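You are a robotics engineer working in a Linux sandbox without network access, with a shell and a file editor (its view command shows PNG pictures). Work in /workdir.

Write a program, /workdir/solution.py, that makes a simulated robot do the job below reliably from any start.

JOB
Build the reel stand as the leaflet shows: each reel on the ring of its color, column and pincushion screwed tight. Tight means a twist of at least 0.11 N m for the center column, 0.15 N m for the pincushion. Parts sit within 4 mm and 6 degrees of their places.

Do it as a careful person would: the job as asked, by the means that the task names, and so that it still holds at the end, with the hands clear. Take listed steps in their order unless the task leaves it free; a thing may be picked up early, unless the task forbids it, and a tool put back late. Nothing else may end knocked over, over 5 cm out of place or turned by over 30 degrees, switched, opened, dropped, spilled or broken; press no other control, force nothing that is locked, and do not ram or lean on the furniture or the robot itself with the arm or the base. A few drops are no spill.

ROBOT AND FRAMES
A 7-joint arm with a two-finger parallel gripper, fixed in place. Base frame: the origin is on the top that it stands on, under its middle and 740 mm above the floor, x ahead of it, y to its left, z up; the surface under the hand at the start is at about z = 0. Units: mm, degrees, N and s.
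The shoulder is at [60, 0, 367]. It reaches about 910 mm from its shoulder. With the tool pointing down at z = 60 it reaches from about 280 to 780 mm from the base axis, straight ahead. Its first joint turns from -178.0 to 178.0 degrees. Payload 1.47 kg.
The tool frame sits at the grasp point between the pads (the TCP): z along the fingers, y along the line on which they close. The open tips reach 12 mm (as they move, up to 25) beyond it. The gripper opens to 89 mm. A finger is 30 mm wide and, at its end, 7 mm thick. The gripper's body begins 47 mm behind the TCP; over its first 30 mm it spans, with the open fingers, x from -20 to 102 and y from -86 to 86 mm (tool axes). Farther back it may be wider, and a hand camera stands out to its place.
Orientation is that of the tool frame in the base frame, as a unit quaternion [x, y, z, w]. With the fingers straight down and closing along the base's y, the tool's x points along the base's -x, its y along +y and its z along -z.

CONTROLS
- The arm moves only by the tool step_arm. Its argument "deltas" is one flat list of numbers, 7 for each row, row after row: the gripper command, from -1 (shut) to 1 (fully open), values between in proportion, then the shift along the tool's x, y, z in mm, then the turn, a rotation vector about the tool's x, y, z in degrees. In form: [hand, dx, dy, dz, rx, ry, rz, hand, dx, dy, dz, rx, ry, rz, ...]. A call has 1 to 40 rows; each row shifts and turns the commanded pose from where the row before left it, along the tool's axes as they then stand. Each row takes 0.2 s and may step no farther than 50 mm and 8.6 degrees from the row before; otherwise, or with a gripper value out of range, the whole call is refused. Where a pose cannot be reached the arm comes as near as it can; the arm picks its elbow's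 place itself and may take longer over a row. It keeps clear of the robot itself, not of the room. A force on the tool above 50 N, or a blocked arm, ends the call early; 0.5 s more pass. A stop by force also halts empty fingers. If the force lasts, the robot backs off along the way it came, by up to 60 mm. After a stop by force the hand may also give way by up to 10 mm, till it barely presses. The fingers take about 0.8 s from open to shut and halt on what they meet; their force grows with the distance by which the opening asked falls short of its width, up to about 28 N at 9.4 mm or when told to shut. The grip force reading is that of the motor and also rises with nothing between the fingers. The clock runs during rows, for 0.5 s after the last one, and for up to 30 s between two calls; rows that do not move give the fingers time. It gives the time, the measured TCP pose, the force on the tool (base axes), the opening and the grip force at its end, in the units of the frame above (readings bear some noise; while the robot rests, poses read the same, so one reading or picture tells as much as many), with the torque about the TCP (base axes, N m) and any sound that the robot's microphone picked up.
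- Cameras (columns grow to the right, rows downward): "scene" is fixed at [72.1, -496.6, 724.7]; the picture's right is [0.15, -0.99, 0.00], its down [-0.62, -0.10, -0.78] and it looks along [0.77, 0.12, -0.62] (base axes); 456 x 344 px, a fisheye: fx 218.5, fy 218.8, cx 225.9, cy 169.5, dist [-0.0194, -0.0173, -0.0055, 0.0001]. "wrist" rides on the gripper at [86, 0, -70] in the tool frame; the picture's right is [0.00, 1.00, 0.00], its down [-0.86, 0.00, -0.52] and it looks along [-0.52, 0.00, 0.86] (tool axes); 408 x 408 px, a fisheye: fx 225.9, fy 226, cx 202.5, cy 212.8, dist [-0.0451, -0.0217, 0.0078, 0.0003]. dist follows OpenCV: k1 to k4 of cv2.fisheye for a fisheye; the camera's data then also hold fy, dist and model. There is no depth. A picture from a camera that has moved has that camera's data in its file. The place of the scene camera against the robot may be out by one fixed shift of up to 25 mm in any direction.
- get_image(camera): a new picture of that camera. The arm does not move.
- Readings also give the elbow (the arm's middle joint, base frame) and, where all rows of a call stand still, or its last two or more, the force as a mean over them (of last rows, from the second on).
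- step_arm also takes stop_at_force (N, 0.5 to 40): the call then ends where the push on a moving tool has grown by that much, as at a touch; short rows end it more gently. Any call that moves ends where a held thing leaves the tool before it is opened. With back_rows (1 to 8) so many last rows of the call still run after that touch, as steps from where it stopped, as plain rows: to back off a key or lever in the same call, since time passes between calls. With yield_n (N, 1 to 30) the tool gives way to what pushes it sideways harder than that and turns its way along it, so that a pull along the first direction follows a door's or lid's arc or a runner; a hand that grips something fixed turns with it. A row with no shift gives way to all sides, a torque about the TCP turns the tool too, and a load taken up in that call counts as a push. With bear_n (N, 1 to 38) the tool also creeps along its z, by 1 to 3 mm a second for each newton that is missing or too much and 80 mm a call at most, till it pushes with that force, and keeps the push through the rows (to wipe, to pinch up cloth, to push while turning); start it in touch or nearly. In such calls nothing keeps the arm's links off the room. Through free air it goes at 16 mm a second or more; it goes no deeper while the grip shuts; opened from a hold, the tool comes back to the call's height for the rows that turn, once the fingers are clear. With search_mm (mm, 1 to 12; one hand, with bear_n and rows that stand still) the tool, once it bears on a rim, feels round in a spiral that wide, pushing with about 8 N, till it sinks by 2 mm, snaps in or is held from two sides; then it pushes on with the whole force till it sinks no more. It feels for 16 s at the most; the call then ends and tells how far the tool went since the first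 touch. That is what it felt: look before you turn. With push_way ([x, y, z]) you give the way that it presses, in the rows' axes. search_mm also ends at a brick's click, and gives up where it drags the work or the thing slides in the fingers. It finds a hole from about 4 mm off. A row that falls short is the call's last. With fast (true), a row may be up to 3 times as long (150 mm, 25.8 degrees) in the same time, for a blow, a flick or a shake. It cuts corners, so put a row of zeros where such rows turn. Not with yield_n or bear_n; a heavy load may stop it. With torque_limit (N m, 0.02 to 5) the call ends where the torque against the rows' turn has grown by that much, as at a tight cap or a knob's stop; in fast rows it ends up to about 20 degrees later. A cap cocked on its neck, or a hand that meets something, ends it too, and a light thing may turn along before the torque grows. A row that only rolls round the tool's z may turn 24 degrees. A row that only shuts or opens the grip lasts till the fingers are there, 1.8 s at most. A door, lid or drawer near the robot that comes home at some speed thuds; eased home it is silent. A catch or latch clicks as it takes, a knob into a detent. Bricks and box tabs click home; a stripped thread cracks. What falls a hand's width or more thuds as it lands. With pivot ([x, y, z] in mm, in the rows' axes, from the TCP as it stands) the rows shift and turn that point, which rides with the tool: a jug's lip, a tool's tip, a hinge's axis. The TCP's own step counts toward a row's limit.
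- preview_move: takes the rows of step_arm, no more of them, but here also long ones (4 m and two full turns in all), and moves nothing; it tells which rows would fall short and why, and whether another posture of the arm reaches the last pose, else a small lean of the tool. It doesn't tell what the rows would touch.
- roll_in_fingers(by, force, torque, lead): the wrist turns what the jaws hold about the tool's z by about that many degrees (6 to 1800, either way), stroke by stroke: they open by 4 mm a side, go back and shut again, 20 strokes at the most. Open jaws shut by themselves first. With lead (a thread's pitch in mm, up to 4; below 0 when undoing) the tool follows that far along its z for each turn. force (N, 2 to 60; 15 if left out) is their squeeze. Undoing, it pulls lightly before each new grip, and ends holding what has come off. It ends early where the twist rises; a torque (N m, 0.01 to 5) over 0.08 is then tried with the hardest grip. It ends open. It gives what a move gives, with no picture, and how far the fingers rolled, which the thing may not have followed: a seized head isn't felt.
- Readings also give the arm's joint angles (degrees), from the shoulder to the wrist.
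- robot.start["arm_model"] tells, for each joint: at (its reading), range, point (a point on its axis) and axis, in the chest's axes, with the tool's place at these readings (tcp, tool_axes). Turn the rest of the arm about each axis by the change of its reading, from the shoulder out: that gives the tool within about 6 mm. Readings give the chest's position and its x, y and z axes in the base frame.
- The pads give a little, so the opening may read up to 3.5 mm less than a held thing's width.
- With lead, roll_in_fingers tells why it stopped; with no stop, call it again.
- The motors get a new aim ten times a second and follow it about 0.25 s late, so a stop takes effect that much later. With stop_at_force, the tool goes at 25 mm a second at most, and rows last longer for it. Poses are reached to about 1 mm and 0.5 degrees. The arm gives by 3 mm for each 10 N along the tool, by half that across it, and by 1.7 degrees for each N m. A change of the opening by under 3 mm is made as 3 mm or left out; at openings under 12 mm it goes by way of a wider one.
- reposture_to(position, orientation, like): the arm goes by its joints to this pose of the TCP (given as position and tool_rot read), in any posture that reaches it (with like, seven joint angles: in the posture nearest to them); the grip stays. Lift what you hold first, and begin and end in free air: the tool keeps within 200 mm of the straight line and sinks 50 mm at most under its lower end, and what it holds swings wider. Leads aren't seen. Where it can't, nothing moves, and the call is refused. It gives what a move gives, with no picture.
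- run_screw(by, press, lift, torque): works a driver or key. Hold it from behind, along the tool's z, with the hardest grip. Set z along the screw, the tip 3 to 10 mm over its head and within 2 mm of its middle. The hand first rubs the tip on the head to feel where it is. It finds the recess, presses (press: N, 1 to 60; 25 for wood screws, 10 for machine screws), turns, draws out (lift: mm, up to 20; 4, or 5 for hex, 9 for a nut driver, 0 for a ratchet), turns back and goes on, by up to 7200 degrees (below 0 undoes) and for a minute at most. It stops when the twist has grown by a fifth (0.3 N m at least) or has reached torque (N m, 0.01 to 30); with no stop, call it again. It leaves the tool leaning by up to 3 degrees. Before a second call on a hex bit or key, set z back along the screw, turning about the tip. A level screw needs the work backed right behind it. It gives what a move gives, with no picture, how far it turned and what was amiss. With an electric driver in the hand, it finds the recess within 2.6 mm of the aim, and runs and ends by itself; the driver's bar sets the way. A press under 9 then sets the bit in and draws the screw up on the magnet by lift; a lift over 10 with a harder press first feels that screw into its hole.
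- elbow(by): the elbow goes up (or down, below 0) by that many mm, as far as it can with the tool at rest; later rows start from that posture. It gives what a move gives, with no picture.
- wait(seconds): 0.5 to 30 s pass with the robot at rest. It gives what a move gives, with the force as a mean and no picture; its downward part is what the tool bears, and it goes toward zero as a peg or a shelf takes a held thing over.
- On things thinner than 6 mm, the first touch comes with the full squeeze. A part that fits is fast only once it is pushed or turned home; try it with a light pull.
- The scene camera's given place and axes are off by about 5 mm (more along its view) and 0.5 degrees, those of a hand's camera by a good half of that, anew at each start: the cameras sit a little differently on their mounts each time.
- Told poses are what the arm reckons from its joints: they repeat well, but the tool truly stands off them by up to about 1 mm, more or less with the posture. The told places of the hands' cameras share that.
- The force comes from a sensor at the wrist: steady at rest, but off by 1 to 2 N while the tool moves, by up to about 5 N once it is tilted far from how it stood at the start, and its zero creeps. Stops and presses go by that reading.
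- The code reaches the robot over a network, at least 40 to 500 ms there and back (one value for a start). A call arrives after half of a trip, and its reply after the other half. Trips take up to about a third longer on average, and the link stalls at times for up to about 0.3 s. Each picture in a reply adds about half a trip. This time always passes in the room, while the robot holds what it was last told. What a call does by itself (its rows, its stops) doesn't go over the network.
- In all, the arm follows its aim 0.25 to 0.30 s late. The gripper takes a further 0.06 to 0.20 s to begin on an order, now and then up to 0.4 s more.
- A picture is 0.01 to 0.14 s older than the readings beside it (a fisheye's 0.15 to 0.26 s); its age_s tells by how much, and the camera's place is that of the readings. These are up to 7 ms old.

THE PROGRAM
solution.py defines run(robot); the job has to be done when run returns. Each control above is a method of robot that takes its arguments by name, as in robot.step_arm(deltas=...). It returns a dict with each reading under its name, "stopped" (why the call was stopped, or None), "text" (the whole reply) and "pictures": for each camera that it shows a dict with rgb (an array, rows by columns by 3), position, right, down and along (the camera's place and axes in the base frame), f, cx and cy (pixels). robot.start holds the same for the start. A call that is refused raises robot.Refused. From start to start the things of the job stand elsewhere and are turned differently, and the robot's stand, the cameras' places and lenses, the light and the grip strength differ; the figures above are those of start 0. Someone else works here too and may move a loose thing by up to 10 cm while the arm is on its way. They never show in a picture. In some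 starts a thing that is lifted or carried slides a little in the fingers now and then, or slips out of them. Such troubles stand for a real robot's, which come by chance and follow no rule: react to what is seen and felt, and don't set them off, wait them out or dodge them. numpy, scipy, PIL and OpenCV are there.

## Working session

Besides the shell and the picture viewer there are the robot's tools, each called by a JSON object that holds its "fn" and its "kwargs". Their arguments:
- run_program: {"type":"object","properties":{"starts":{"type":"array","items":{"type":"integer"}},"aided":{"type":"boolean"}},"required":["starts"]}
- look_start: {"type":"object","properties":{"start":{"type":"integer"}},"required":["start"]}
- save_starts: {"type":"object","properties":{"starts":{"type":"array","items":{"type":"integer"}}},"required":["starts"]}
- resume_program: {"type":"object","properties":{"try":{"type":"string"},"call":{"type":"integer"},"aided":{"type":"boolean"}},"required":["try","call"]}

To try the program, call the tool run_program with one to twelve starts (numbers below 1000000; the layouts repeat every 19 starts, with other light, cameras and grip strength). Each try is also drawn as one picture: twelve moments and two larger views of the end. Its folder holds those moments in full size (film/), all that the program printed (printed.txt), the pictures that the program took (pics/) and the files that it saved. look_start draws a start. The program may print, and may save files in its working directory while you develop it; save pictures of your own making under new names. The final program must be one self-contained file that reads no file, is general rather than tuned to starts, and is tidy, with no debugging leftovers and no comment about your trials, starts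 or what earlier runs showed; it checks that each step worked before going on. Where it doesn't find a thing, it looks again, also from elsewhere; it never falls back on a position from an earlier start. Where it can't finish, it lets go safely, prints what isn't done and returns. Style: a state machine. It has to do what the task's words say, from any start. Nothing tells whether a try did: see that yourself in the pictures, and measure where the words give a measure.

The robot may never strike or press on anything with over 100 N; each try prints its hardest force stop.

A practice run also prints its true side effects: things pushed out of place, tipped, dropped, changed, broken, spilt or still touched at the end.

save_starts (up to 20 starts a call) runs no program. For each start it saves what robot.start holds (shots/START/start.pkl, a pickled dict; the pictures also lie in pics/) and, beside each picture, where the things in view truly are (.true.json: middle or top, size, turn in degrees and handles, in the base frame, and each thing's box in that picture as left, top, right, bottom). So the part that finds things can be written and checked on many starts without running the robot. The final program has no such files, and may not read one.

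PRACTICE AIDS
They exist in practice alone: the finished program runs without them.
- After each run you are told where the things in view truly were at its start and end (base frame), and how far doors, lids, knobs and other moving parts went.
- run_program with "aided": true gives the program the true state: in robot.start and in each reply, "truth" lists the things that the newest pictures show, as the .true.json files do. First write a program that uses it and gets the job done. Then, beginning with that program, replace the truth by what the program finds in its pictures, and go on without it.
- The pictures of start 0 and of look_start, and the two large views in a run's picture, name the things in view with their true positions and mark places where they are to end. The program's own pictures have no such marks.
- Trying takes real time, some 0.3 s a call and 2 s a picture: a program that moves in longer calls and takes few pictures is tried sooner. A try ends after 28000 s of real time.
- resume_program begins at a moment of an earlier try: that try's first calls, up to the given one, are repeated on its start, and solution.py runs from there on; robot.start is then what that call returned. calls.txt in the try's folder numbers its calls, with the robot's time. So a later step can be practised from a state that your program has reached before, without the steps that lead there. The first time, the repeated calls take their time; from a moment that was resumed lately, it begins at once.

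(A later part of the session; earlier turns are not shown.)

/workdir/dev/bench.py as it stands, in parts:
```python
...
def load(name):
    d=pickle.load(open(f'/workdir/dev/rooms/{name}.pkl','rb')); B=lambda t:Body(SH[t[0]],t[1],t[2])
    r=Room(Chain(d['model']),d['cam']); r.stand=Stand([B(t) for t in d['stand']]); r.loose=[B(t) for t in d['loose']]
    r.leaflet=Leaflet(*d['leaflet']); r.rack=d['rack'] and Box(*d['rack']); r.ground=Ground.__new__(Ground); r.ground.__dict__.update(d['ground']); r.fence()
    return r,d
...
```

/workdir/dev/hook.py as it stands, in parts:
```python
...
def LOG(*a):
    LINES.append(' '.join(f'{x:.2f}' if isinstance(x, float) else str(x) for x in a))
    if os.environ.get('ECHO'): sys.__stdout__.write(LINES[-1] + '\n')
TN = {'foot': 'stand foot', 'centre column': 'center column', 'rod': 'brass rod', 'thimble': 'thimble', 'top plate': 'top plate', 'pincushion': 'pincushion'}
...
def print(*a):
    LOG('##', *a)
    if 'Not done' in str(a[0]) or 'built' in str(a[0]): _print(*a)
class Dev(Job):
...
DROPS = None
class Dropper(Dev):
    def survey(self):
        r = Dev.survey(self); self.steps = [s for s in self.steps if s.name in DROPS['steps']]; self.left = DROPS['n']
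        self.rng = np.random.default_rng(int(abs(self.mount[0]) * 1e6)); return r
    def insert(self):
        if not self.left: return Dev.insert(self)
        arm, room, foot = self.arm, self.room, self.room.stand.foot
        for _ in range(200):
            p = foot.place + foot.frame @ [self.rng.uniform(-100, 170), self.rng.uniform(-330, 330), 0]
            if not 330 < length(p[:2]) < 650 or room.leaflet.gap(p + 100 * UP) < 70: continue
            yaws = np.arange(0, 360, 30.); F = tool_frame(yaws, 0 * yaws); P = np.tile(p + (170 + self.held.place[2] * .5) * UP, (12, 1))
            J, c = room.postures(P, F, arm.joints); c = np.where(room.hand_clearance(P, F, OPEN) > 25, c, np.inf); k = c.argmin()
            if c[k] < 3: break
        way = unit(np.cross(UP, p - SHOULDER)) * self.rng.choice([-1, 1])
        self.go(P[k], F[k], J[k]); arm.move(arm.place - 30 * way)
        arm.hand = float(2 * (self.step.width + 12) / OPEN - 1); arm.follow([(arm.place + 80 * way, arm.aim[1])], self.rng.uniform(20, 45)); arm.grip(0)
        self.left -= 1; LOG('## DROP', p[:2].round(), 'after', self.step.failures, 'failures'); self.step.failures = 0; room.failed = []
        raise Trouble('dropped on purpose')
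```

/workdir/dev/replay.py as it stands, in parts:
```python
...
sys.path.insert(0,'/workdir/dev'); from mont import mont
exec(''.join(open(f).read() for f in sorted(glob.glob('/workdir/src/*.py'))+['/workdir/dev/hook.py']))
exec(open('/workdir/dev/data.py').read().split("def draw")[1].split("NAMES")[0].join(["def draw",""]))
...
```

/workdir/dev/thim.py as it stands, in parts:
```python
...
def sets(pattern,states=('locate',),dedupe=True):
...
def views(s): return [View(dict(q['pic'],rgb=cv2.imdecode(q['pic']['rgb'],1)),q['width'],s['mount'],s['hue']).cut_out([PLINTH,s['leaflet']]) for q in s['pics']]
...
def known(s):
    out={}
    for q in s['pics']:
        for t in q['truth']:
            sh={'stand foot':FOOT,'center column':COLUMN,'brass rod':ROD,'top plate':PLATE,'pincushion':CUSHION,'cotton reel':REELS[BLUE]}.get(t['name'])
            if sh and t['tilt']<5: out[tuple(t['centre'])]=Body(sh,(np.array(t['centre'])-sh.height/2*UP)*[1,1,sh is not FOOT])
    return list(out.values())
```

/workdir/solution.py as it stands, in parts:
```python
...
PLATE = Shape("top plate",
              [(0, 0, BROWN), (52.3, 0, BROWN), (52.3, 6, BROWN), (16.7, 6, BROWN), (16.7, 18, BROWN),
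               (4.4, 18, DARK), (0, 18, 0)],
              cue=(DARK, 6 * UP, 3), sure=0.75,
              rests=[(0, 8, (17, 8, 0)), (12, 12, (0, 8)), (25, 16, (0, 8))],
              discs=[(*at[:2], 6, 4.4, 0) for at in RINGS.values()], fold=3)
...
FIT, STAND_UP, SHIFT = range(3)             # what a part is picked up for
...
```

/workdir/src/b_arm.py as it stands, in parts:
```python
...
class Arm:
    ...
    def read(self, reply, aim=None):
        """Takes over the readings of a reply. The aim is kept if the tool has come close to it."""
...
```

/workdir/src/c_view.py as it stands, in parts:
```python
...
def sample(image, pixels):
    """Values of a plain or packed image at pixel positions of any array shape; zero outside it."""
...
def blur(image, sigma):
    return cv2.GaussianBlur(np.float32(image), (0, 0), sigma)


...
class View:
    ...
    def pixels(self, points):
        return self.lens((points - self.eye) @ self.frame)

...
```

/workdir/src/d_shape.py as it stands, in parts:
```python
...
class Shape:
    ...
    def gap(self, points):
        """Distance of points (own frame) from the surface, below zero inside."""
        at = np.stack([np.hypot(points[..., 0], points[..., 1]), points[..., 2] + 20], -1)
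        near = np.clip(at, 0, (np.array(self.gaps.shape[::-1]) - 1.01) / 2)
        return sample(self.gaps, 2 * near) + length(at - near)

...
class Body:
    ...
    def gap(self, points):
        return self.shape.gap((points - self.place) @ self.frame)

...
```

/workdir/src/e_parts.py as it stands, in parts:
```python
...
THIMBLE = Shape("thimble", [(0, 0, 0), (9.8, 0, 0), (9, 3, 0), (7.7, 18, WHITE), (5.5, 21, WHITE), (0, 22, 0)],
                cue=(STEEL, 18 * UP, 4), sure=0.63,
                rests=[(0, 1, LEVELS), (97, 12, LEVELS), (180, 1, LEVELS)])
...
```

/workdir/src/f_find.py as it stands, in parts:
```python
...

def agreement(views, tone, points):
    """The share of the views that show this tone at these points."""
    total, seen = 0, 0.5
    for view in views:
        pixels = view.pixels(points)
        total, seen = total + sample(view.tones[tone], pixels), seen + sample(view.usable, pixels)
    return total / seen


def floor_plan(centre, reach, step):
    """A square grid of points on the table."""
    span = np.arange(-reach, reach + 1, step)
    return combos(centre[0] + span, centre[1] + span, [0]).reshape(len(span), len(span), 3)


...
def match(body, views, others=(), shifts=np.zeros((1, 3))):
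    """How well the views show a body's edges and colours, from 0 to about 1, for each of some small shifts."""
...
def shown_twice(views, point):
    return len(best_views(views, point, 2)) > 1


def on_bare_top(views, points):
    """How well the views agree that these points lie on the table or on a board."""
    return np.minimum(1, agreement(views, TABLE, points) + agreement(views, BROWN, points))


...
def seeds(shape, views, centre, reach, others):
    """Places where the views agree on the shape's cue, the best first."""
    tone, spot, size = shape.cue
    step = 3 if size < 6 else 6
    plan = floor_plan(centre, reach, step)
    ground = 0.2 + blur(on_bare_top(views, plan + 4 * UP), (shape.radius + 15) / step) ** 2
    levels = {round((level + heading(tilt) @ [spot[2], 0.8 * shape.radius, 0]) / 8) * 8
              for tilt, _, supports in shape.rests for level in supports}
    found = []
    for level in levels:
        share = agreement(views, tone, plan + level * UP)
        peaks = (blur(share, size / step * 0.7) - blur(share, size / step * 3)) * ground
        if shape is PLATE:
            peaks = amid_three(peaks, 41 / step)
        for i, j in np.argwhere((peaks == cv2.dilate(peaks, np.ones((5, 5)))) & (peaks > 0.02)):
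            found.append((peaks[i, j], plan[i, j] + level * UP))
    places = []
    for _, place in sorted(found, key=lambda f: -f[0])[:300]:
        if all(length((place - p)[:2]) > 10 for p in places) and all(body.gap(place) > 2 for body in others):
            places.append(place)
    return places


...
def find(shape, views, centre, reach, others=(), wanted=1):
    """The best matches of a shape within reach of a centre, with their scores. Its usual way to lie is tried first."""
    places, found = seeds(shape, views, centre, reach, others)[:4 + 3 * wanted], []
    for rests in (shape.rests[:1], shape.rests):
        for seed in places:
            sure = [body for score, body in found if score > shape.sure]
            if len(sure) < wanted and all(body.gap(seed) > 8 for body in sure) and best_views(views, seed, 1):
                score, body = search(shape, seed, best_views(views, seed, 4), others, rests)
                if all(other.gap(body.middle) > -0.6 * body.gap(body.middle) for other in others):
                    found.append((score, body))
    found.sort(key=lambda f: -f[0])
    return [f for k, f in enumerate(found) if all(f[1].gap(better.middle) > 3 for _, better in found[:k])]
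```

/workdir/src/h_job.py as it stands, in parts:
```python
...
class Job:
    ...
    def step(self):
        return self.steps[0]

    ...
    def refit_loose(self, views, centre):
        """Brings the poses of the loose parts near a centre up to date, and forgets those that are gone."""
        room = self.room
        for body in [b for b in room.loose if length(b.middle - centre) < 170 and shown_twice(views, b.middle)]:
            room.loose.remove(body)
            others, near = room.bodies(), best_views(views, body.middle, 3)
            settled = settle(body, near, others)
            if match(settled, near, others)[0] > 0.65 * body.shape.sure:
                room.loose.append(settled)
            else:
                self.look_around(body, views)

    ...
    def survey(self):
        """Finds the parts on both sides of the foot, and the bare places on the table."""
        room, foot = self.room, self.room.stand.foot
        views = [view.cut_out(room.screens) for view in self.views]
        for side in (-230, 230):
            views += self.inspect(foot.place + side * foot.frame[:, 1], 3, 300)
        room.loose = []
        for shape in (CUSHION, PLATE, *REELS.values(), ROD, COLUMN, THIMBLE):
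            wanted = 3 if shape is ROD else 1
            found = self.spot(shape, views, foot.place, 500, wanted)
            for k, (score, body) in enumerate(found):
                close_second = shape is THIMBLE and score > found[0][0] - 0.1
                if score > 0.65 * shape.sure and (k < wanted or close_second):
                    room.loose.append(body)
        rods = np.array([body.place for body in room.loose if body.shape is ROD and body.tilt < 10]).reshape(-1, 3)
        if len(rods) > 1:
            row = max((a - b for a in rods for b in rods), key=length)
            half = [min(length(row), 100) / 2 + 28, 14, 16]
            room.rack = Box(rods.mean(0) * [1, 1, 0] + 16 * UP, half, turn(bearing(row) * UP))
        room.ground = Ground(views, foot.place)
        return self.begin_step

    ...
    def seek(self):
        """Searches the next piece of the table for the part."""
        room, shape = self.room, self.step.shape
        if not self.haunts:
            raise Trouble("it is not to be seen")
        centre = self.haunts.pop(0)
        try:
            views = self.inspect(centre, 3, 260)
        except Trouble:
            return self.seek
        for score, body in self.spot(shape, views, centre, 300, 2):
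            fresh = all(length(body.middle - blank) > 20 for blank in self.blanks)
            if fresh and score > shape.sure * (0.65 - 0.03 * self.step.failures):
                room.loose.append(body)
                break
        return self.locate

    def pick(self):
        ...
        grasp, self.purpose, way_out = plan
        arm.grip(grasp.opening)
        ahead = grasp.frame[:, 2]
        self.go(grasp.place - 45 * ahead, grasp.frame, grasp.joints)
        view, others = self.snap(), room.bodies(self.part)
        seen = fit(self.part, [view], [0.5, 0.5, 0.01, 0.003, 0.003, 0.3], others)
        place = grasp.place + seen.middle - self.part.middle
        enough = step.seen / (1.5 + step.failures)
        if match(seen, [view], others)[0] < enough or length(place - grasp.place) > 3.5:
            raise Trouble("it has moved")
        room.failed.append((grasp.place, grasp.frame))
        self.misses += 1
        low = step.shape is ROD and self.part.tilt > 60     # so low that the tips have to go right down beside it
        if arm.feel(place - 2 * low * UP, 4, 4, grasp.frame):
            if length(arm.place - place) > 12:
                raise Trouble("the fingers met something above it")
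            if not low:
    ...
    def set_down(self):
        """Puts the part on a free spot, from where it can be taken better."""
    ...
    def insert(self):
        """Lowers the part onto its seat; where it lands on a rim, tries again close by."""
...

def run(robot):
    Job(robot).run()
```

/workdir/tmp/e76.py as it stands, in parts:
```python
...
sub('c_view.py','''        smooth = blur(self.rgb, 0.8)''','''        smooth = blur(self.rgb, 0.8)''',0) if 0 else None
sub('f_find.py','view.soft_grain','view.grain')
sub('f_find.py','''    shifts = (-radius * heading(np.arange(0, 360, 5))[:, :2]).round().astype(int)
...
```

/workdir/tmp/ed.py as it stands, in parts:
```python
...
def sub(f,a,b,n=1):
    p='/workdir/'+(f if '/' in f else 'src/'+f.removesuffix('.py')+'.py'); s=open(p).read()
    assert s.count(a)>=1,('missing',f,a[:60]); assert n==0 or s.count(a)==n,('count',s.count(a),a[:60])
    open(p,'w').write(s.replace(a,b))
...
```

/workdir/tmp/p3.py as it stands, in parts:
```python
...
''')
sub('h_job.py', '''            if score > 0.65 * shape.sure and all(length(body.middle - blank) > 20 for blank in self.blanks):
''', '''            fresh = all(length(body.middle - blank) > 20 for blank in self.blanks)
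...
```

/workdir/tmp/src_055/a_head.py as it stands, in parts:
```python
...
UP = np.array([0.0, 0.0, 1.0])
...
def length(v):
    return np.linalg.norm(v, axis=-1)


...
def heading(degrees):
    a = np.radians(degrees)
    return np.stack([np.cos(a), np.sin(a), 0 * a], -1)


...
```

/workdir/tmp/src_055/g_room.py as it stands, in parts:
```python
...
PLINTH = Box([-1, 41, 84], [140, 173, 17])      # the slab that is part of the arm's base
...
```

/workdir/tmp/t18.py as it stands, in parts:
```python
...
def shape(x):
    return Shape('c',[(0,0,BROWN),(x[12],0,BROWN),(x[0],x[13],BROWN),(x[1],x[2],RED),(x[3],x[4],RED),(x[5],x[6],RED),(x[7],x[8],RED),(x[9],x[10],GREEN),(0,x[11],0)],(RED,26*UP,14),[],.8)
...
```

```bash
cd /workdir; export OMP_NUM_THREADS=1; cat > tmp/t96.py <<'EOF'
exec(open('/workdir/dev/thim.py').read())
half=int(sys.argv[1]); shape=THIMBLE
VAR=[(1,0.5,1),(1.5,0.5,1),(2,0.5,1),(2.5,0.5,1),(1,1.5,1),(1.5,1.5,1),(2,1.5,1),(2,1.5,0),(2,3,1),(3,3,1)]
R=[]
for i,s in enumerate(s for s in sets('0*',('seek','survey')) if len(s['pics'])>=3):
    if i%2!=half: continue
    V=views(s); O=known(s)+[PLINTH,s['leaflet']]; reach={'locate':130,'seek':300,'survey':500}[s['state']]; c=s['aim']*[1,1,0]
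    if not (abs(s['T']-c)[:2].max()<reach-15 and shown_twice(V,s['T'])) or '154' in s['run']: continue
    tone, spot, size = shape.cue; step=3
    plan = floor_plan(c, reach, step)
    ground = 0.2 + blur(on_bare_top(V, plan + 4 * UP), (shape.radius + 15) / step) ** 2
    levels = {round((level + heading(tilt) @ [spot[2], 0.8 * shape.radius, 0]) / 8) * 8 for tilt, _, supports in shape.rests for level in supports}
    D={}
    for level in levels:
        t=u=0
        for v in V:
            p=v.pixels(plan+level*UP); t=t+sample(v.tones[tone],p); u=u+sample(v.usable,p)
        D[level]=t,u
    row=[]
    for f,k,g in VAR:
        found=[]
        for level,(t,u) in D.items():
            share=t/(u+k); peaks=(blur(share,size/step*0.7)-f*blur(share,size/step*3))*(ground if g else 1)
            for i,j in np.argwhere((peaks == cv2.dilate(peaks, np.ones((5, 5)))) & (peaks > 0.02)): found.append((peaks[i,j],plan[i,j]+level*UP))
        places=[]
        for _, place in sorted(found, key=lambda f: -f[0])[:300]:
            if all(length((place - p)[:2]) > 10 for p in places) and all(body.gap(place) > 2 for body in O): places.append(place)
            if len(places)>40: break
        row.append(min([i for i,p in enumerate(places) if length((p-s['T'])[:2])<14],default=99))
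    R.append((s['state'],row))
pickle.dump((VAR,R),open(f'/workdir/tmp/r96_{half}.pkl','wb'))
EOF
time (python3 tmp/t96.py 0 & python3 tmp/t96.py 1; wait); python3 - <<'EOF'
import pickle,numpy as np
V,A=pickle.load(open('/workdir/tmp/r96_0.pkl','rb')); A+=pickle.load(open('/workdir/tmp/r96_1.pkl','rb'))[1]
for k,v in enumerate(V): print(v,*[f"{st}: top1 {np.mean([r[k]==0 for s,r in A if s==st]):.2f} worst {sorted(r[k] for s,r in A if s==st)[-8:]}" for st in ('survey','seek')])
EOF
```

```text
(1, 0.5, 1) survey: top1 0.85 worst [1, 1, 1, 2, 6, 8, 9, 16] seek: top1 0.78 worst [4, 5, 8, 9, 10, 22, 27, 99]
(1.5, 0.5, 1) survey: top1 0.93 worst [0, 0, 0, 0, 1, 4, 5, 5] seek: top1 0.73 worst [4, 6, 6, 7, 9, 14, 24, 99]
(2, 0.5, 1) survey: top1 0.93 worst [0, 0, 0, 0, 1, 1, 2, 2] seek: top1 0.62 worst [9, 9, 15, 16, 24, 33, 34, 99]
(2.5, 0.5, 1) survey: top1 0.93 worst [0, 0, 0, 0, 1, 2, 2, 3] seek: top1 0.38 worst [29, 33, 36, 38, 99, 99, 99, 99]
(1, 1.5, 1) survey: top1 0.93 worst [0, 0, 0, 0, 1, 1, 4, 6] seek: top1 0.86 worst [2, 3, 5, 6, 6, 18, 21, 99]
(1.5, 1.5, 1) survey: top1 0.96 worst [0, 0, 0, 0, 0, 0, 1, 2] seek: top1 0.82 worst [2, 2, 4, 4, 6, 11, 15, 99]
(2, 1.5, 1) survey: top1 0.98 worst [0, 0, 0, 0, 0, 0, 0, 1] seek: top1 0.73 worst [5, 5, 5, 8, 18, 25, 27, 99]
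(2, 1.5, 0) survey: top1 1.00 worst [0, 0, 0, 0, 0, 0, 0, 0] seek: top1 0.84 worst [2, 2, 3, 3, 24, 25, 38, 99]
(2, 3, 1) survey: top1 1.00 worst [0, 0, 0, 0, 0, 0, 0, 0] seek: top1 0.77 worst [3, 4, 6, 7, 10, 20, 23, 99]
(3, 3, 1) survey: top1 0.96 worst [0, 0, 0, 0, 0, 0, 1, 3] seek: top1 0.29 worst [99, 99, 99, 99, 99, 99, 99, 99]
real	1m38.232s
user	3m9.312s
sys	0m2.532s
```

```bash
cd /workdir; export OMP_NUM_THREADS=1; sed -i 's/^VAR=.*/VAR=[(1,1.5,0),(1.25,1.5,0),(1.5,1.5,0),(1.75,1.5,0),(1,3,0),(1.25,3,0),(1.5,3,0),(1.75,3,0),(1.25,3,1),(1.5,3,1)]/' tmp/t96.py; time (python3 tmp/t96.py 0 & python3 tmp/t96.py 1; wait); python3 - <<'EOF'
import pickle,numpy as np
V,A=pickle.load(open('/workdir/tmp/r96_0.pkl','rb')); A+=pickle.load(open('/workdir/tmp/r96_1.pkl','rb'))[1]
for k,v in enumerate(V): print(v,*[f"{st}: top1 {np.mean([r[k]==0 for s,r in A if s==st]):.2f} worst {sorted(r[k] for s,r in A if s==st)[-8:]}" for st in ('survey','seek')])
EOF
```

```text
(1, 1.5, 0) survey: top1 0.96 worst [0, 0, 0, 0, 0, 0, 1, 1] seek: top1 0.95 worst [0, 0, 1, 1, 1, 3, 14, 99]
(1.25, 1.5, 0) survey: top1 1.00 worst [0, 0, 0, 0, 0, 0, 0, 0] seek: top1 0.95 worst [0, 0, 1, 1, 3, 3, 6, 99]
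(1.5, 1.5, 0) survey: top1 1.00 worst [0, 0, 0, 0, 0, 0, 0, 0] seek: top1 0.94 worst [0, 1, 1, 2, 4, 7, 18, 99]
(1.75, 1.5, 0) survey: top1 1.00 worst [0, 0, 0, 0, 0, 0, 0, 0] seek: top1 0.92 worst [1, 1, 1, 4, 7, 11, 24, 99]
(1, 3, 0) survey: top1 0.98 worst [0, 0, 0, 0, 0, 0, 0, 1] seek: top1 0.94 worst [0, 1, 1, 1, 1, 1, 10, 99]
(1.25, 3, 0) survey: top1 1.00 worst [0, 0, 0, 0, 0, 0, 0, 0] seek: top1 0.95 worst [0, 0, 1, 1, 2, 2, 3, 99]
(1.5, 3, 0) survey: top1 1.00 worst [0, 0, 0, 0, 0, 0, 0, 0] seek: top1 0.96 worst [0, 0, 0, 1, 1, 3, 5, 99]
(1.75, 3, 0) survey: top1 1.00 worst [0, 0, 0, 0, 0, 0, 0, 0] seek: top1 0.93 worst [1, 1, 1, 1, 5, 5, 16, 99]
(1.25, 3, 1) survey: top1 0.96 worst [0, 0, 0, 0, 0, 0, 1, 3] seek: top1 0.86 worst [2, 2, 2, 4, 5, 14, 16, 99]
(1.5, 3, 1) survey: top1 0.98 worst [0, 0, 0, 0, 0, 0, 0, 1] seek: top1 0.85 worst [2, 2, 4, 4, 4, 9, 13, 99]
real	1m40.536s
user	3m14.475s
sys	0m2.633s
```

```bash
cd /workdir/tmp && export OMP_NUM_THREADS=1 && cat > e1.py <<'EOF'
from ed import *
sub('f_find.py','''def agreement(views, tone, points):
    """The share of the views that show this tone at these points."""
    total, seen = 0, 0.5
''','''def agreement(views, tone, points, caution=0.5):
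    """The share of the views that show this tone at these points, as if some more views had not shown it."""
    total, seen = 0, caution
''',1)
sub('f_find.py','''        share = agreement(views, tone, plan + level * UP)
        peaks = (blur(share, size / step * 0.7) - blur(share, size / step * 3)) * ground
        if shape is PLATE:
''','''        share = agreement(views, tone, plan + level * UP, 3 if shape is THIMBLE else 0.5)
        near, far = blur(share, size / step * 0.7), blur(share, size / step * 3)
        peaks = near - 1.4 * far if shape is THIMBLE else (near - far) * ground     # much else in the room is grey
        if shape is PLATE:
''',1)
sub('f_find.py','''    return [f for k, f in enumerate(found) if all(f[1].gap(better.middle) > 3 for _, better in found[:k])]
''','''    return [f for k, f in enumerate(found) if all(f[1].gap(better.middle) > 3 for _, better in found[:k])]


def likely(found, least, wanted=1):
    """The best of these matches, if they score enough. The thimble is easily mistaken, so a close second counts."""
    return [body for k, (score, body) in enumerate(found)
            if score > least and (k < wanted or body.shape is THIMBLE and score > found[0][0] - 0.1)]
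''',1)
sub('h_job.py','''            found = self.spot(shape, views, foot.place, 500, wanted)
            for k, (score, body) in enumerate(found):
                close_second = shape is THIMBLE and score > found[0][0] - 0.1
                if score > 0.65 * shape.sure and (k < wanted or close_second):
                    room.loose.append(body)
''','''            room.loose += likely(self.spot(shape, views, foot.place, 500, wanted), 0.65 * shape.sure, wanted)
''',1)
sub('h_job.py','''        for score, body in self.spot(shape, views, centre, 300, 2):
            fresh = all(length(body.middle - blank) > 20 for blank in self.blanks)
            if fresh and score > shape.sure * (0.65 - 0.03 * self.step.failures):
                room.loose.append(body)
                break
''','''        fresh = [(score, body) for score, body in self.spot(shape, views, centre, 300, 2)
                 if all(length(body.middle - blank) > 20 for blank in self.blanks)]
        room.loose += likely(fresh, shape.sure * (0.65 - 0.03 * self.step.failures))
''',1)
sub('h_job.py','''            if match(settled, near, others)[0] > 0.65 * body.shape.sure:''','''            if loose_match(settled, near, others)[0] > 0.65 * body.shape.sure:''',1)
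sub('h_job.py','''        if match(seen, [view], others)[0] < enough or''','''        if loose_match(seen, [view], others)[0] < enough or''',1)
EOF
python3 e1.py && cd .. && python3 - <<'EOF'
s=open('/workdir/dev/hook.py').read()
s=s.replace('''def run(robot):
    if RESUME''','''_loose_match = loose_match
def loose_match(body, views, *a, **k):
    r = _loose_match(body, views, *a, **k); f = sys._getframe(1).f_code.co_name
    if f in ('pick', 'refit_loose') and len(r) == 1: LOG('   match', f, body.shape.name, float(r[0]))
    return r
def run(robot):
    if RESUME''')
s=s.replace('''class Dropper(Dev):
''','''class Dropper(Dev):
    since = 0
    def over(self):
        if self.robot.n - max(self.since, 0) < DROPS.get('cap', 300) or self.held: return False
        LOG('## FAIL', self.step.name, 'truth', [(t['centre'], t['tilt']) for t in self.robot.truth or [] if t['name'] == TN.get(self.step.shape.name, 'cotton reel')]); return True
    def next_part(self):
        self.steps.pop(0); self.left, self.since = DROPS['n'], self.robot.n; self.room.failed = []; return self.begin_step if self.steps else self.park
    def locate(self): return self.next_part() if self.over() else Dev.locate(self)
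    def give_up(self):
        LOG('## FAIL gave up', self.step.name); Dev.give_up(self); self.held = None; return self.next_part()
''')
s=s.replace("self.left = DROPS['n']\n","self.left = DROPS['n']; self.since = self.robot.n\n",1)
s=s.replace("        if not self.left: return Dev.insert(self)\n","        if not self.left:\n            if DROPS.get('fit'): return Dev.insert(self)\n            LOG('## OK', self.step.name, 'after', self.step.failures, 'failures', self.robot.n - self.since, 'calls'); self.purpose = STAND_UP; self.set_down(); return self.next_part()\n")
s=s.replace("self.left -= 1; LOG('## DROP', p[:2].round(), 'after', self.step.failures, 'failures');","self.left -= 1; LOG('## DROP', self.step.name, p[:2].round(), 'after', self.step.failures, 'failures', self.robot.n - self.since, 'calls'); self.since = self.robot.n;")
open('/workdir/dev/hook.py','w').write(s)
EOF
sed -n '/^class Dropper/,$p' dev/hook.py; ./build.sh; echo "DROPS = dict(steps=['thimble'], n=4, cap=220)" >> solution.py; awk 'length>120{print FILENAME":"FNR": "$0}' src/*.py; (python3 tmp/t90.py 0 & python3 tmp/t90.py 1; wait) > /dev/null 2>&1 &
```

```text
class Dropper(Dev):
    since = 0
    def over(self):
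        if self.robot.n - max(self.since, 0) < DROPS.get('cap', 300) or self.held: return False
        LOG('## FAIL', self.step.name, 'truth', [(t['centre'], t['tilt']) for t in self.robot.truth or [] if t['name'] == TN.get(self.step.shape.name, 'cotton reel')]); return True
    def next_part(self):
        self.steps.pop(0); self.left, self.since = DROPS['n'], self.robot.n; self.room.failed = []; return self.begin_step if self.steps else self.park
    def locate(self): return self.next_part() if self.over() else Dev.locate(self)
    def give_up(self):
        LOG('## FAIL gave up', self.step.name); Dev.give_up(self); self.held = None; return self.next_part()
    def survey(self):
        r = Dev.survey(self); self.steps = [s for s in self.steps if s.name in DROPS['steps']]; self.left = DROPS['n']; self.since = self.robot.n
        self.rng = np.random.default_rng(int(abs(self.mount[0]) * 1e6)); return r
    def insert(self):
        if not self.left:
            if DROPS.get('fit'): return Dev.insert(self)
            LOG('## OK', self.step.name, 'after', self.step.failures, 'failures', self.robot.n - self.since, 'calls'); self.purpose = STAND_UP; self.set_down(); return self.next_part()
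        arm, room, foot = self.arm, self.room, self.room.stand.foot
        for _ in range(200):
            p = foot.place + foot.frame @ [self.rng.uniform(-100, 170), self.rng.uniform(-330, 330), 0]
            if not 330 < length(p[:2]) < 650 or room.leaflet.gap(p + 100 * UP) < 70: continue
            yaws = np.arange(0, 360, 30.); F = tool_frame(yaws, 0 * yaws); P = np.tile(p + (170 + self.held.place[2] * .5) * UP, (12, 1))
            J, c = room.postures(P, F, arm.joints); c = np.where(room.hand_clearance(P, F, OPEN) > 25, c, np.inf); k = c.argmin()
            if c[k] < 3: break
        way = unit(np.cross(UP, p - SHOULDER)) * self.rng.choice([-1, 1])
        self.go(P[k], F[k], J[k]); arm.move(arm.place - 30 * way)
        arm.hand = float(2 * (self.step.width + 12) / OPEN - 1); arm.follow([(arm.place + 80 * way, arm.aim[1])], self.rng.uniform(20, 45)); arm.grip(0)
        self.left -= 1; LOG('## DROP', self.step.name, p[:2].round(), 'after', self.step.failures, 'failures', self.robot.n - self.since, 'calls'); self.since = self.robot.n; self.step.failures = 0; room.failed = []
        raise Trouble('dropped on purpose')
```

{"fn": "run_program", "kwargs": {"starts": [160,161,162,163,164,165,166,167,168,169], "aided": true}}

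```text
start 160: the program ran to its end; ended at 580 s after 298 calls; force stops 0; side effects: none; picture: runs/059_start160/film.png
truly, at the start (base frame, mm): brass rod middle [654.0, -333.0, 52.0], turned 2.0 degrees; cotton reel middle [704.0, -184.0, 23.0], turned 28.0 degrees; brass rod middle [604.0, -335.0, 52.0], turned 2.0 degrees; cotton reel middle [552.0, -197.0, 23.0], turned 149.0 degrees; brass rod middle [554.0, -337.0, 52.0], turned 2.0 degrees; cotton reel middle [732.0, -305.0, 17.0], turned 103.0 degrees; top plate middle [95.0, -306.0, 26.0], turned -178.0 degrees; thimble middle [142.0, -233.0, 19.0], turned 2.0 degrees; center column middle [194.0, -341.0, 21.0], turned -98.0 degrees; pincushion middle [208.0, -257.0, 31.0], turned 2.0 degrees; stand leaflet middle [139.0, -517.0, 133.0], turned 180.0 degrees; top parts board middle [140.0, -305.0, 9.0], turned -178.0 degrees; stand foot middle [380.0, -280.0, 21.0], turned 180.0 degrees
truly, at the end (base frame, mm): brass rod middle [654.0, -333.0, 52.0], turned 2.0 degrees; cotton reel middle [704.0, -184.0, 23.0], turned 28.0 degrees; brass rod middle [604.0, -335.0, 52.0], turned 2.0 degrees; cotton reel middle [552.0, -197.0, 23.0], turned 149.0 degrees; brass rod middle [554.0, -337.0, 52.0], turned 2.0 degrees; cotton reel middle [732.0, -305.0, 17.0], turned 103.0 degrees; top plate middle [94.0, -306.0, 26.0], turned -178.0 degrees; thimble middle [258.0, -290.0, 11.0], turned 164.0 degrees; center column middle [193.0, -341.0, 21.0], turned -98.0 degrees; pincushion middle [207.0, -257.0, 31.0], turned 2.0 degrees; stand foot middle [380.0, -280.0, 21.0], turned -180.0 degrees; top parts board middle [139.0, -305.0, 9.0], turned -178.0 degrees; stand leaflet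 middle [139.0, -517.0, 133.0], turned 180.0 degrees; reel board middle [603.0, -295.0, 16.0], turned -178.0 degrees
The reel stand is built.

start 161: the program ran to its end; ended at 805 s after 522 calls; force stops 0; side effects: none; picture: runs/059_start161/film.png
truly, at the start (base frame, mm): brass rod middle [610.0, -330.0, 52.0], turned 0.0 degrees; cotton reel middle [581.0, -247.0, 31.0], turned 173.0 degrees; brass rod middle [560.0, -330.0, 52.0], turned 0.0 degrees; cotton reel middle [512.0, -174.0, 17.0], turned 4.0 degrees; brass rod middle [510.0, -330.0, 52.0], turned 0.0 degrees; cotton reel middle [646.0, -287.0, 31.0], turned 20.0 degrees; top plate middle [45.0, -300.0, 26.0], turned 180.0 degrees; thimble middle [95.0, -228.0, 19.0], turned 0.0 degrees; center column middle [173.0, -398.0, 19.0], turned -131.0 degrees; pincushion middle [160.0, -255.0, 31.0], turned 0.0 degrees; stand leaflet middle [58.0, -559.0, 133.0], turned 178.0 degrees; top parts board middle [90.0, -300.0, 9.0], turned 180.0 degrees; stand foot middle [330.0, -280.0, 21.0], turned 180.0 degrees
truly, at the end (base frame, mm): brass rod middle [611.0, -330.0, 52.0], turned 0.0 degrees; cotton reel middle [582.0, -247.0, 31.0], turned 172.0 degrees; brass rod middle [561.0, -330.0, 52.0], turned 0.0 degrees; cotton reel middle [512.0, -174.0, 17.0], turned 4.0 degrees; brass rod middle [511.0, -329.0, 52.0], turned 0.0 degrees; cotton reel middle [647.0, -287.0, 31.0], turned 20.0 degrees; top plate middle [45.0, -300.0, 26.0], turned -180.0 degrees; thimble middle [458.0, -265.0, 11.0], turned 22.0 degrees; center column middle [173.0, -398.0, 19.0], turned -130.0 degrees; pincushion middle [139.0, -306.0, 31.0], turned 0.0 degrees; reel board middle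 [561.0, -290.0, 16.0], turned 180.0 degrees; stand foot middle [330.0, -280.0, 21.0], turned 180.0 degrees; small neck band middle [647.0, -450.0, 2.0], its own corners [[568.0, -415.0, 1.0], [567.0, -481.0, 1.0], [568.0, -484.0, 2.0], [568.0, -418.0, 3.0]], 56% lying open; top parts board middle [90.0, -300.0, 9.0], turned -180.0 degrees
The reel stand is built.

start 162: the program ran to its end; ended at 613 s after 386 calls; force stops 0; side effects: rs thimble on the floor; picture: runs/059_start162/film.png
truly, at the start (base frame, mm): brass rod middle [660.0, -330.0, 52.0], turned 0.0 degrees; cotton reel middle [747.0, -308.0, 23.0], turned 13.0 degrees; brass rod middle [610.0, -330.0, 52.0], turned 0.0 degrees; cotton reel middle [491.0, -398.0, 17.0], turned 101.0 degrees; brass rod middle [560.0, -330.0, 52.0], turned 0.0 degrees; cotton reel middle [627.0, -263.0, 31.0], turned 111.0 degrees; top plate middle [97.0, -284.0, 26.0], turned 177.0 degrees; thimble middle [151.0, -215.0, 19.0], turned -3.0 degrees; center column middle [250.0, -405.0, 13.0], turned -44.0 degrees; pincushion middle [214.0, -245.0, 31.0], turned -3.0 degrees; stand foot middle [380.0, -280.0, 21.0], turned 180.0 degrees; reel board middle [610.0, -290.0, 16.0], turned -180.0 degrees
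truly, at the end (base frame, mm): brass rod middle [660.0, -330.0, 52.0], turned 0.0 degrees; cotton reel middle [747.0, -308.0, 23.0], turned 13.0 degrees; brass rod middle [610.0, -330.0, 52.0], turned 0.0 degrees; cotton reel middle [491.0, -398.0, 17.0], turned 101.0 degrees; brass rod middle [560.0, -330.0, 52.0], turned 0.0 degrees; cotton reel middle [627.0, -263.0, 31.0], turned 111.0 degrees; top plate middle [97.0, -284.0, 26.0], turned 177.0 degrees; center column middle [250.0, -405.0, 13.0], turned -44.0 degrees; pincushion middle [214.0, -245.0, 31.0], turned -3.0 degrees; orange shorts middle [-145.0, -225.0, 42.0], its own corners (two of the hem, then the upper outer ends) [[-117.0, -177.0, 1.0], [-201.0, -211.0, 1.0], [-169.0, -263.0, 4.0], [-120.0, -262.0, 1.0]], the middle of its top edge [-125.0, -299.0, 2.0], 19% lying open; top parts board middle [142.0, -286.0, 9.0], turned 177.0 degrees; stand leaflet middle [140.0, -555.0, 133.0], turned -179.0 degrees
The reel stand is built.

start 163: the program ran to its end; ended at 502 s after 312 calls; force stops 0; side effects: none; picture: runs/059_start163/film.png
truly, at the start (base frame, mm): brass rod middle [594.0, 198.0, 52.0], turned 45.0 degrees; cotton reel middle [511.0, 185.0, 31.0], turned 62.0 degrees; brass rod middle [559.0, 162.0, 52.0], turned 45.0 degrees; cotton reel middle [681.0, 168.0, 19.0], turned -108.0 degrees; brass rod middle [523.0, 127.0, 52.0], turned 45.0 degrees; cotton reel middle [469.0, 266.0, 26.0], turned 178.0 degrees; top plate middle [180.0, -173.0, 26.0], turned -127.0 degrees; thimble middle [153.0, -89.0, 19.0], turned 53.0 degrees; center column middle [215.0, -265.0, 21.0], turned 172.0 degrees; pincushion middle [214.0, -54.0, 31.0], turned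 53.0 degrees; stand foot middle [361.0, 35.0, 21.0], turned -135.0 degrees; stand leaflet middle [364.0, -331.0, 133.0], turned -137.0 degrees; top parts board middle [207.0, -137.0, 9.0], turned -127.0 degrees; reel board middle [530.0, 191.0, 16.0], turned -135.0 degrees; small neck band middle [706.0, 139.0, 2.0], its own corners [[625.0, 108.0, 1.0], [671.0, 60.0, 1.0], [674.0, 59.0, 2.0], [626.0, 106.0, 3.0]], 55% lying open
truly, at the end (base frame, mm): brass rod middle [594.0, 198.0, 52.0], turned 45.0 degrees; cotton reel middle [511.0, 185.0, 31.0], turned 62.0 degrees; brass rod middle [559.0, 162.0, 52.0], turned 45.0 degrees; cotton reel middle [681.0, 168.0, 19.0], turned -108.0 degrees; brass rod middle [523.0, 127.0, 52.0], turned 45.0 degrees; cotton reel middle [469.0, 266.0, 26.0], turned 178.0 degrees; top plate middle [181.0, -179.0, 26.0], turned -128.0 degrees; thimble middle [578.0, 88.0, 9.0], turned -62.0 degrees; center column middle [215.0, -265.0, 21.0], turned 172.0 degrees; pincushion middle [214.0, -54.0, 31.0], turned 53.0 degrees; reel board middle [530.0, 191.0, 16.0], turned -135.0 degrees; small neck band middle [706.0, 139.0, 2.0], its own corners [[625.0, 108.0, 1.0], [671.0, 60.0, 1.0], [674.0, 59.0, 2.0], [626.0, 106.0, 3.0]], 55% lying open; stand foot middle [361.0, 35.0, 21.0], turned -135.0 degrees
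The reel stand is built.

start 164: the program ran to its end; ended at 518 s after 319 calls; force stops 0; side effects: none; picture: runs/059_start164/film.png
truly, at the start (base frame, mm): brass rod middle [560.0, -330.0, 52.0], turned 0.0 degrees; cotton reel middle [511.0, -172.0, 23.0], turned 178.0 degrees; brass rod middle [510.0, -330.0, 52.0], turned 0.0 degrees; cotton reel middle [436.0, -186.0, 17.0], turned -171.0 degrees; brass rod middle [460.0, -330.0, 52.0], turned 0.0 degrees; cotton reel middle [504.0, -276.0, 31.0], turned -132.0 degrees; top plate middle [-1.0, -308.0, 26.0], turned 179.0 degrees; thimble middle [50.0, -237.0, 19.0], turned -1.0 degrees; center column middle [249.0, -407.0, 13.0], turned -89.0 degrees; pincushion middle [115.0, -265.0, 31.0], turned -1.0 degrees; stand foot middle [280.0, -280.0, 21.0], turned 180.0 degrees; reel board middle [510.0, -290.0, 16.0], turned -180.0 degrees; top parts board middle [44.0, -308.0, 9.0], turned 179.0 degrees
truly, at the end (base frame, mm): brass rod middle [561.0, -330.0, 52.0], turned 0.0 degrees; cotton reel middle [511.0, -172.0, 23.0], turned 178.0 degrees; brass rod middle [511.0, -330.0, 52.0], turned 0.0 degrees; cotton reel middle [436.0, -186.0, 17.0], turned -171.0 degrees; brass rod middle [461.0, -330.0, 52.0], turned 0.0 degrees; cotton reel middle [505.0, -276.0, 31.0], turned -132.0 degrees; top plate middle [-1.0, -308.0, 26.0], turned 179.0 degrees; thimble middle [640.0, -160.0, 9.0], turned -112.0 degrees; center column middle [249.0, -407.0, 13.0], turned -89.0 degrees; pincushion middle [115.0, -358.0, 31.0], turned -1.0 degrees; grey cardigan middle [809.0, -245.0, 28.0], its own corners (two of the hem, then the upper outer ends) [[883.0, -253.0, 3.0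], [730.0, -315.0, 3.0], [754.0, -244.0, 5.0], [811.0, -188.0, 2.0]], the middle of its top edge [836.0, -303.0, 2.0], 16% lying open; reel board middle [511.0, -290.0, 16.0], turned 180.0 degrees; small neck band middle [597.0, -450.0, 2.0], its own corners [[518.0, -415.0, 1.0], [517.0, -481.0, 1.0], [518.0, -484.0, 2.0], [518.0, -418.0, 3.0]], 56% lying open; stand foot middle [280.0, -280.0, 21.0], turned -180.0 degrees
The reel stand is built.

start 165: the program ran to its end; ended at 472 s after 303 calls; force stops 0; side effects: none; picture: runs/059_start165/film.png
truly, at the start (base frame, mm): brass rod middle [660.0, -330.0, 52.0], turned 0.0 degrees; cotton reel middle [651.0, -189.0, 23.0], turned 113.0 degrees; brass rod middle [610.0, -330.0, 52.0], turned 0.0 degrees; cotton reel middle [486.0, -224.0, 17.0], turned 90.0 degrees; brass rod middle [560.0, -330.0, 52.0], turned 0.0 degrees; cotton reel middle [725.0, -255.0, 23.0], turned 148.0 degrees; top plate middle [101.0, -282.0, 26.0], turned -172.0 degrees; thimble middle [140.0, -203.0, 19.0], turned 8.0 degrees; center column middle [209.0, -357.0, 21.0], turned 176.0 degrees; pincushion middle [208.0, -221.0, 31.0], turned 8.0 degrees; stand foot middle [380.0, -280.0, 21.0], turned -180.0 degrees; reel board middle [610.0, -290.0, 16.0], turned 180.0 degrees; top parts board middle [145.0, -275.0, 9.0], turned -172.0 degrees
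truly, at the end (base frame, mm): brass rod middle [660.0, -330.0, 52.0], turned 0.0 degrees; cotton reel middle [651.0, -189.0, 23.0], turned 113.0 degrees; brass rod middle [610.0, -330.0, 52.0], turned 0.0 degrees; cotton reel middle [486.0, -224.0, 17.0], turned 90.0 degrees; brass rod middle [560.0, -330.0, 52.0], turned 0.0 degrees; cotton reel middle [725.0, -255.0, 23.0], turned 148.0 degrees; top plate middle [101.0, -282.0, 26.0], turned -172.0 degrees; thimble middle [113.0, -107.0, 11.0], turned -108.0 degrees; center column middle [209.0, -357.0, 21.0], turned 176.0 degrees; pincushion middle [208.0, -221.0, 31.0], turned 8.0 degrees; top parts board middle [145.0, -275.0, 9.0], turned -172.0 degrees; stand foot middle [380.0, -280.0, 21.0], turned -180.0 degrees
The reel stand is built.

start 166: the program ran to its end; ended at 551 s after 334 calls; force stops 0; side effects: none; picture: runs/059_start166/film.png
truly, at the start (base frame, mm): brass rod middle [280.0, 510.0, 52.0], turned 90.0 degrees; cotton reel middle [174.0, 466.0, 31.0], turned -152.0 degrees; brass rod middle [280.0, 460.0, 52.0], turned 90.0 degrees; cotton reel middle [241.0, 390.0, 31.0], turned -136.0 degrees; brass rod middle [280.0, 410.0, 52.0], turned 90.0 degrees; cotton reel middle [215.0, 584.0, 17.0], turned -173.0 degrees; top plate middle [250.0, -55.0, 26.0], turned -90.0 degrees; thimble middle [178.0, -5.0, 19.0], turned 90.0 degrees; center column middle [374.0, -12.0, 13.0], turned 144.0 degrees; pincushion middle [357.0, 86.0, 28.0], turned 11.0 degrees; stand leaflet middle [505.0, -8.0, 133.0], turned -94.0 degrees; top parts board middle [250.0, -10.0, 9.0], turned -90.0 degrees; stand foot middle [230.0, 230.0, 21.0], turned -90.0 degrees
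truly, at the end (base frame, mm): brass rod middle [280.0, 510.0, 52.0], turned 90.0 degrees; cotton reel middle [174.0, 466.0, 31.0], turned -152.0 degrees; brass rod middle [280.0, 460.0, 52.0], turned 90.0 degrees; cotton reel middle [241.0, 390.0, 31.0], turned -136.0 degrees; cotton reel middle [215.0, 584.0, 17.0], turned -173.0 degrees; top plate middle [250.0, -55.0, 26.0], turned -90.0 degrees; thimble middle [410.0, 411.0, 9.0], turned 138.0 degrees; center column middle [374.0, -12.0, 13.0], turned 144.0 degrees; pincushion middle [357.0, 86.0, 28.0], turned 11.0 degrees; reel board middle [240.0, 460.0, 16.0], turned -90.0 degrees; small neck band middle [400.0, 548.0, 2.0], its own corners [[365.0, 468.0, 1.0], [431.0, 468.0, 1.0], [434.0, 469.0, 2.0], [367.0, 468.0, 3.0]], 56% lying open; stand foot middle [230.0, 230.0, 21.0], turned -90.0 degrees; stand leaflet middle [505.0, -8.0, 133.0], turned -94.0 degrees
The reel stand is built.

start 167: the program ran to its end; ended at 513 s after 315 calls; force stops 0; side effects: none; picture: runs/059_start167/film.png
truly, at the start (base frame, mm): brass rod middle [330.0, 560.0, 52.0], turned 90.0 degrees; cotton reel middle [182.0, 650.0, 23.0], turned 127.0 degrees; brass rod middle [330.0, 510.0, 52.0], turned 90.0 degrees; cotton reel middle [345.0, 380.0, 17.0], turned 18.0 degrees; brass rod middle [330.0, 460.0, 52.0], turned 90.0 degrees; cotton reel middle [196.0, 491.0, 27.0], turned 125.0 degrees; top plate middle [288.0, -4.0, 26.0], turned -93.0 degrees; thimble middle [219.0, 50.0, 19.0], turned 87.0 degrees; center column middle [307.0, 180.0, 15.0], turned -68.0 degrees; pincushion middle [250.0, 113.0, 31.0], turned 87.0 degrees; stand foot middle [280.0, 280.0, 21.0], turned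 -90.0 degrees; reel board middle [290.0, 510.0, 16.0], turned -90.0 degrees; top parts board middle [291.0, 41.0, 9.0], turned -93.0 degrees; stand leaflet middle [539.0, 42.0, 133.0], turned -83.0 degrees; small neck band middle [450.0, 598.0, 2.0], its own corners [[415.0, 518.0, 1.0], [481.0, 518.0, 1.0], [484.0, 519.0, 2.0], [417.0, 518.0, 3.0]], 56% lying open
truly, at the end (base frame, mm): cotton reel middle [183.0, 651.0, 23.0], turned 128.0 degrees; cotton reel middle [345.0, 380.0, 17.0], turned 18.0 degrees; cotton reel middle [196.0, 491.0, 27.0], turned 125.0 degrees; top plate middle [288.0, -4.0, 26.0], turned -93.0 degrees; thimble middle [-36.0, 576.0, 9.0], turned 155.0 degrees; center column middle [307.0, 180.0, 15.0], turned -67.0 degrees; pincushion middle [250.0, 113.0, 31.0], turned 87.0 degrees; grey cardigan middle [244.0, 809.0, 28.0], its own corners (two of the hem, then the upper outer ends) [[253.0, 883.0, 3.0], [315.0, 730.0, 3.0], [243.0, 754.0, 5.0], [188.0, 811.0, 2.0]], the middle of its top edge [302.0, 836.0, 2.0], 16% lying open; reel board middle [290.0, 510.0, 16.0], turned -90.0 degrees
The reel stand is built.

start 168: the program ran to its end; ended at 816 s after 486 calls; force stops 0; side effects: none; picture: runs/059_start168/film.png
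truly, at the start (base frame, mm): brass rod middle [330.0, 560.0, 52.0], turned 90.0 degrees; cotton reel middle [232.0, 499.0, 31.0], turned 123.0 degrees; brass rod middle [330.0, 510.0, 52.0], turned 90.0 degrees; cotton reel middle [210.0, 386.0, 17.0], turned 172.0 degrees; brass rod middle [330.0, 460.0, 52.0], turned 90.0 degrees; cotton reel middle [257.0, 640.0, 23.0], turned 167.0 degrees; top plate middle [293.0, -3.0, 26.0], turned -88.0 degrees; thimble middle [219.0, 45.0, 19.0], turned 92.0 degrees; center column middle [377.0, -7.0, 21.0], turned -148.0 degrees; pincushion middle [245.0, 111.0, 31.0], turned 92.0 degrees; reel board middle [290.0, 510.0, 16.0], turned -90.0 degrees; stand foot middle [280.0, 280.0, 21.0], turned -90.0 degrees; grey cardigan middle [244.0, 809.0, 28.0], its own corners (two of the hem, then the upper outer ends) [[253.0, 883.0, 3.0], [315.0, 730.0, 3.0], [243.0, 754.0, 5.0], [188.0, 811.0, 2.0]], the middle of its top edge [302.0, 836.0, 2.0], 16% lying open; small neck band middle [450.0, 598.0, 2.0], its own corners [[415.0, 518.0, 1.0], [481.0, 518.0, 1.0], [484.0, 519.0, 2.0], [417.0, 518.0, 3.0]], 56% lying open
truly, at the end (base frame, mm): brass rod middle [330.0, 560.0, 52.0], turned 90.0 degrees; cotton reel middle [232.0, 499.0, 31.0], turned 123.0 degrees; brass rod middle [330.0, 510.0, 52.0], turned 90.0 degrees; cotton reel middle [210.0, 386.0, 17.0], turned 172.0 degrees; brass rod middle [330.0, 460.0, 52.0], turned 90.0 degrees; cotton reel middle [257.0, 640.0, 23.0], turned 167.0 degrees; top plate middle [293.0, -3.0, 26.0], turned -88.0 degrees; thimble middle [139.0, 620.0, 9.0], turned 107.0 degrees; center column middle [377.0, -7.0, 21.0], turned -148.0 degrees; pincushion middle [245.0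, 111.0, 31.0], turned 92.0 degrees; grey cardigan middle [244.0, 809.0, 28.0], its own corners (two of the hem, then the upper outer ends) [[253.0, 883.0, 3.0], [315.0, 730.0, 3.0], [243.0, 754.0, 5.0], [188.0, 811.0, 2.0]], the middle of its top edge [302.0, 836.0, 2.0], 16% lying open; reel board middle [290.0, 510.0, 16.0], turned -90.0 degrees; small neck band middle [450.0, 598.0, 2.0], its own corners [[415.0, 518.0, 1.0], [481.0, 518.0, 1.0], [484.0, 519.0, 2.0], [417.0, 518.0, 3.0]], 56% lying open; stand foot middle [280.0, 280.0, 21.0], turned -90.0 degrees
The reel stand is built.

start 169: the program ran to its end; ended at 583 s after 345 calls; force stops 0; side effects: none; picture: runs/059_start169/film.png
truly, at the start (base frame, mm): brass rod middle [637.0, 141.0, 52.0], turned 36.0 degrees; cotton reel middle [541.0, 191.0, 31.0], turned 71.0 degrees; brass rod middle [597.0, 111.0, 52.0], turned 36.0 degrees; cotton reel middle [691.0, 173.0, 27.0], turned 65.0 degrees; brass rod middle [557.0, 82.0, 52.0], turned 36.0 degrees; cotton reel middle [530.0, 266.0, 23.0], turned 151.0 degrees; top plate middle [196.0, -206.0, 26.0], turned -145.0 degrees; thimble middle [196.0, -119.0, 19.0], turned 35.0 degrees; center column middle [294.0, -239.0, 21.0], turned 30.0 degrees; pincushion middle [264.0, -103.0, 31.0], turned 35.0 degrees; stand foot middle [396.0, 0.0, 21.0], turned -135.0 degrees; reel board middle [573.0, 143.0, 16.0], turned -144.0 degrees
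truly, at the end (base frame, mm): brass rod middle [637.0, 141.0, 52.0], turned 36.0 degrees; cotton reel middle [541.0, 191.0, 31.0], turned 71.0 degrees; brass rod middle [597.0, 111.0, 52.0], turned 36.0 degrees; cotton reel middle [691.0, 173.0, 27.0], turned 65.0 degrees; brass rod middle [557.0, 82.0, 52.0], turned 36.0 degrees; cotton reel middle [530.0, 266.0, 23.0], turned 151.0 degrees; top plate middle [196.0, -206.0, 26.0], turned -145.0 degrees; thimble middle [412.0, 194.0, 9.0], turned 133.0 degrees; center column middle [294.0, -239.0, 21.0], turned 30.0 degrees; pincushion middle [264.0, -103.0, 31.0], turned 35.0 degrees; reel board middle [573.0, 143.0, 16.0], turned -144.0 degrees; stand foot middle [396.0, 0.0, 21.0], turned -135.0 degrees; small neck band middle [741.0, 104.0, 2.0], its own corners [[660.0, 73.0, 1.0], [706.0, 25.0, 1.0], [709.0, 24.0, 2.0], [661.0, 70.0, 3.0]], 56% lying open; grey cardigan middle [745.0, 399.0, 28.0], its own corners (two of the hem, then the upper outer ends) [[803.0, 445.0, 3.0], [739.0, 293.0, 3.0], [706.0, 361.0, 5.0], [706.0, 440.0, 2.0]], the middle of its top edge [805.0, 377.0, 2.0], 16% lying open
The reel stand is built.
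```

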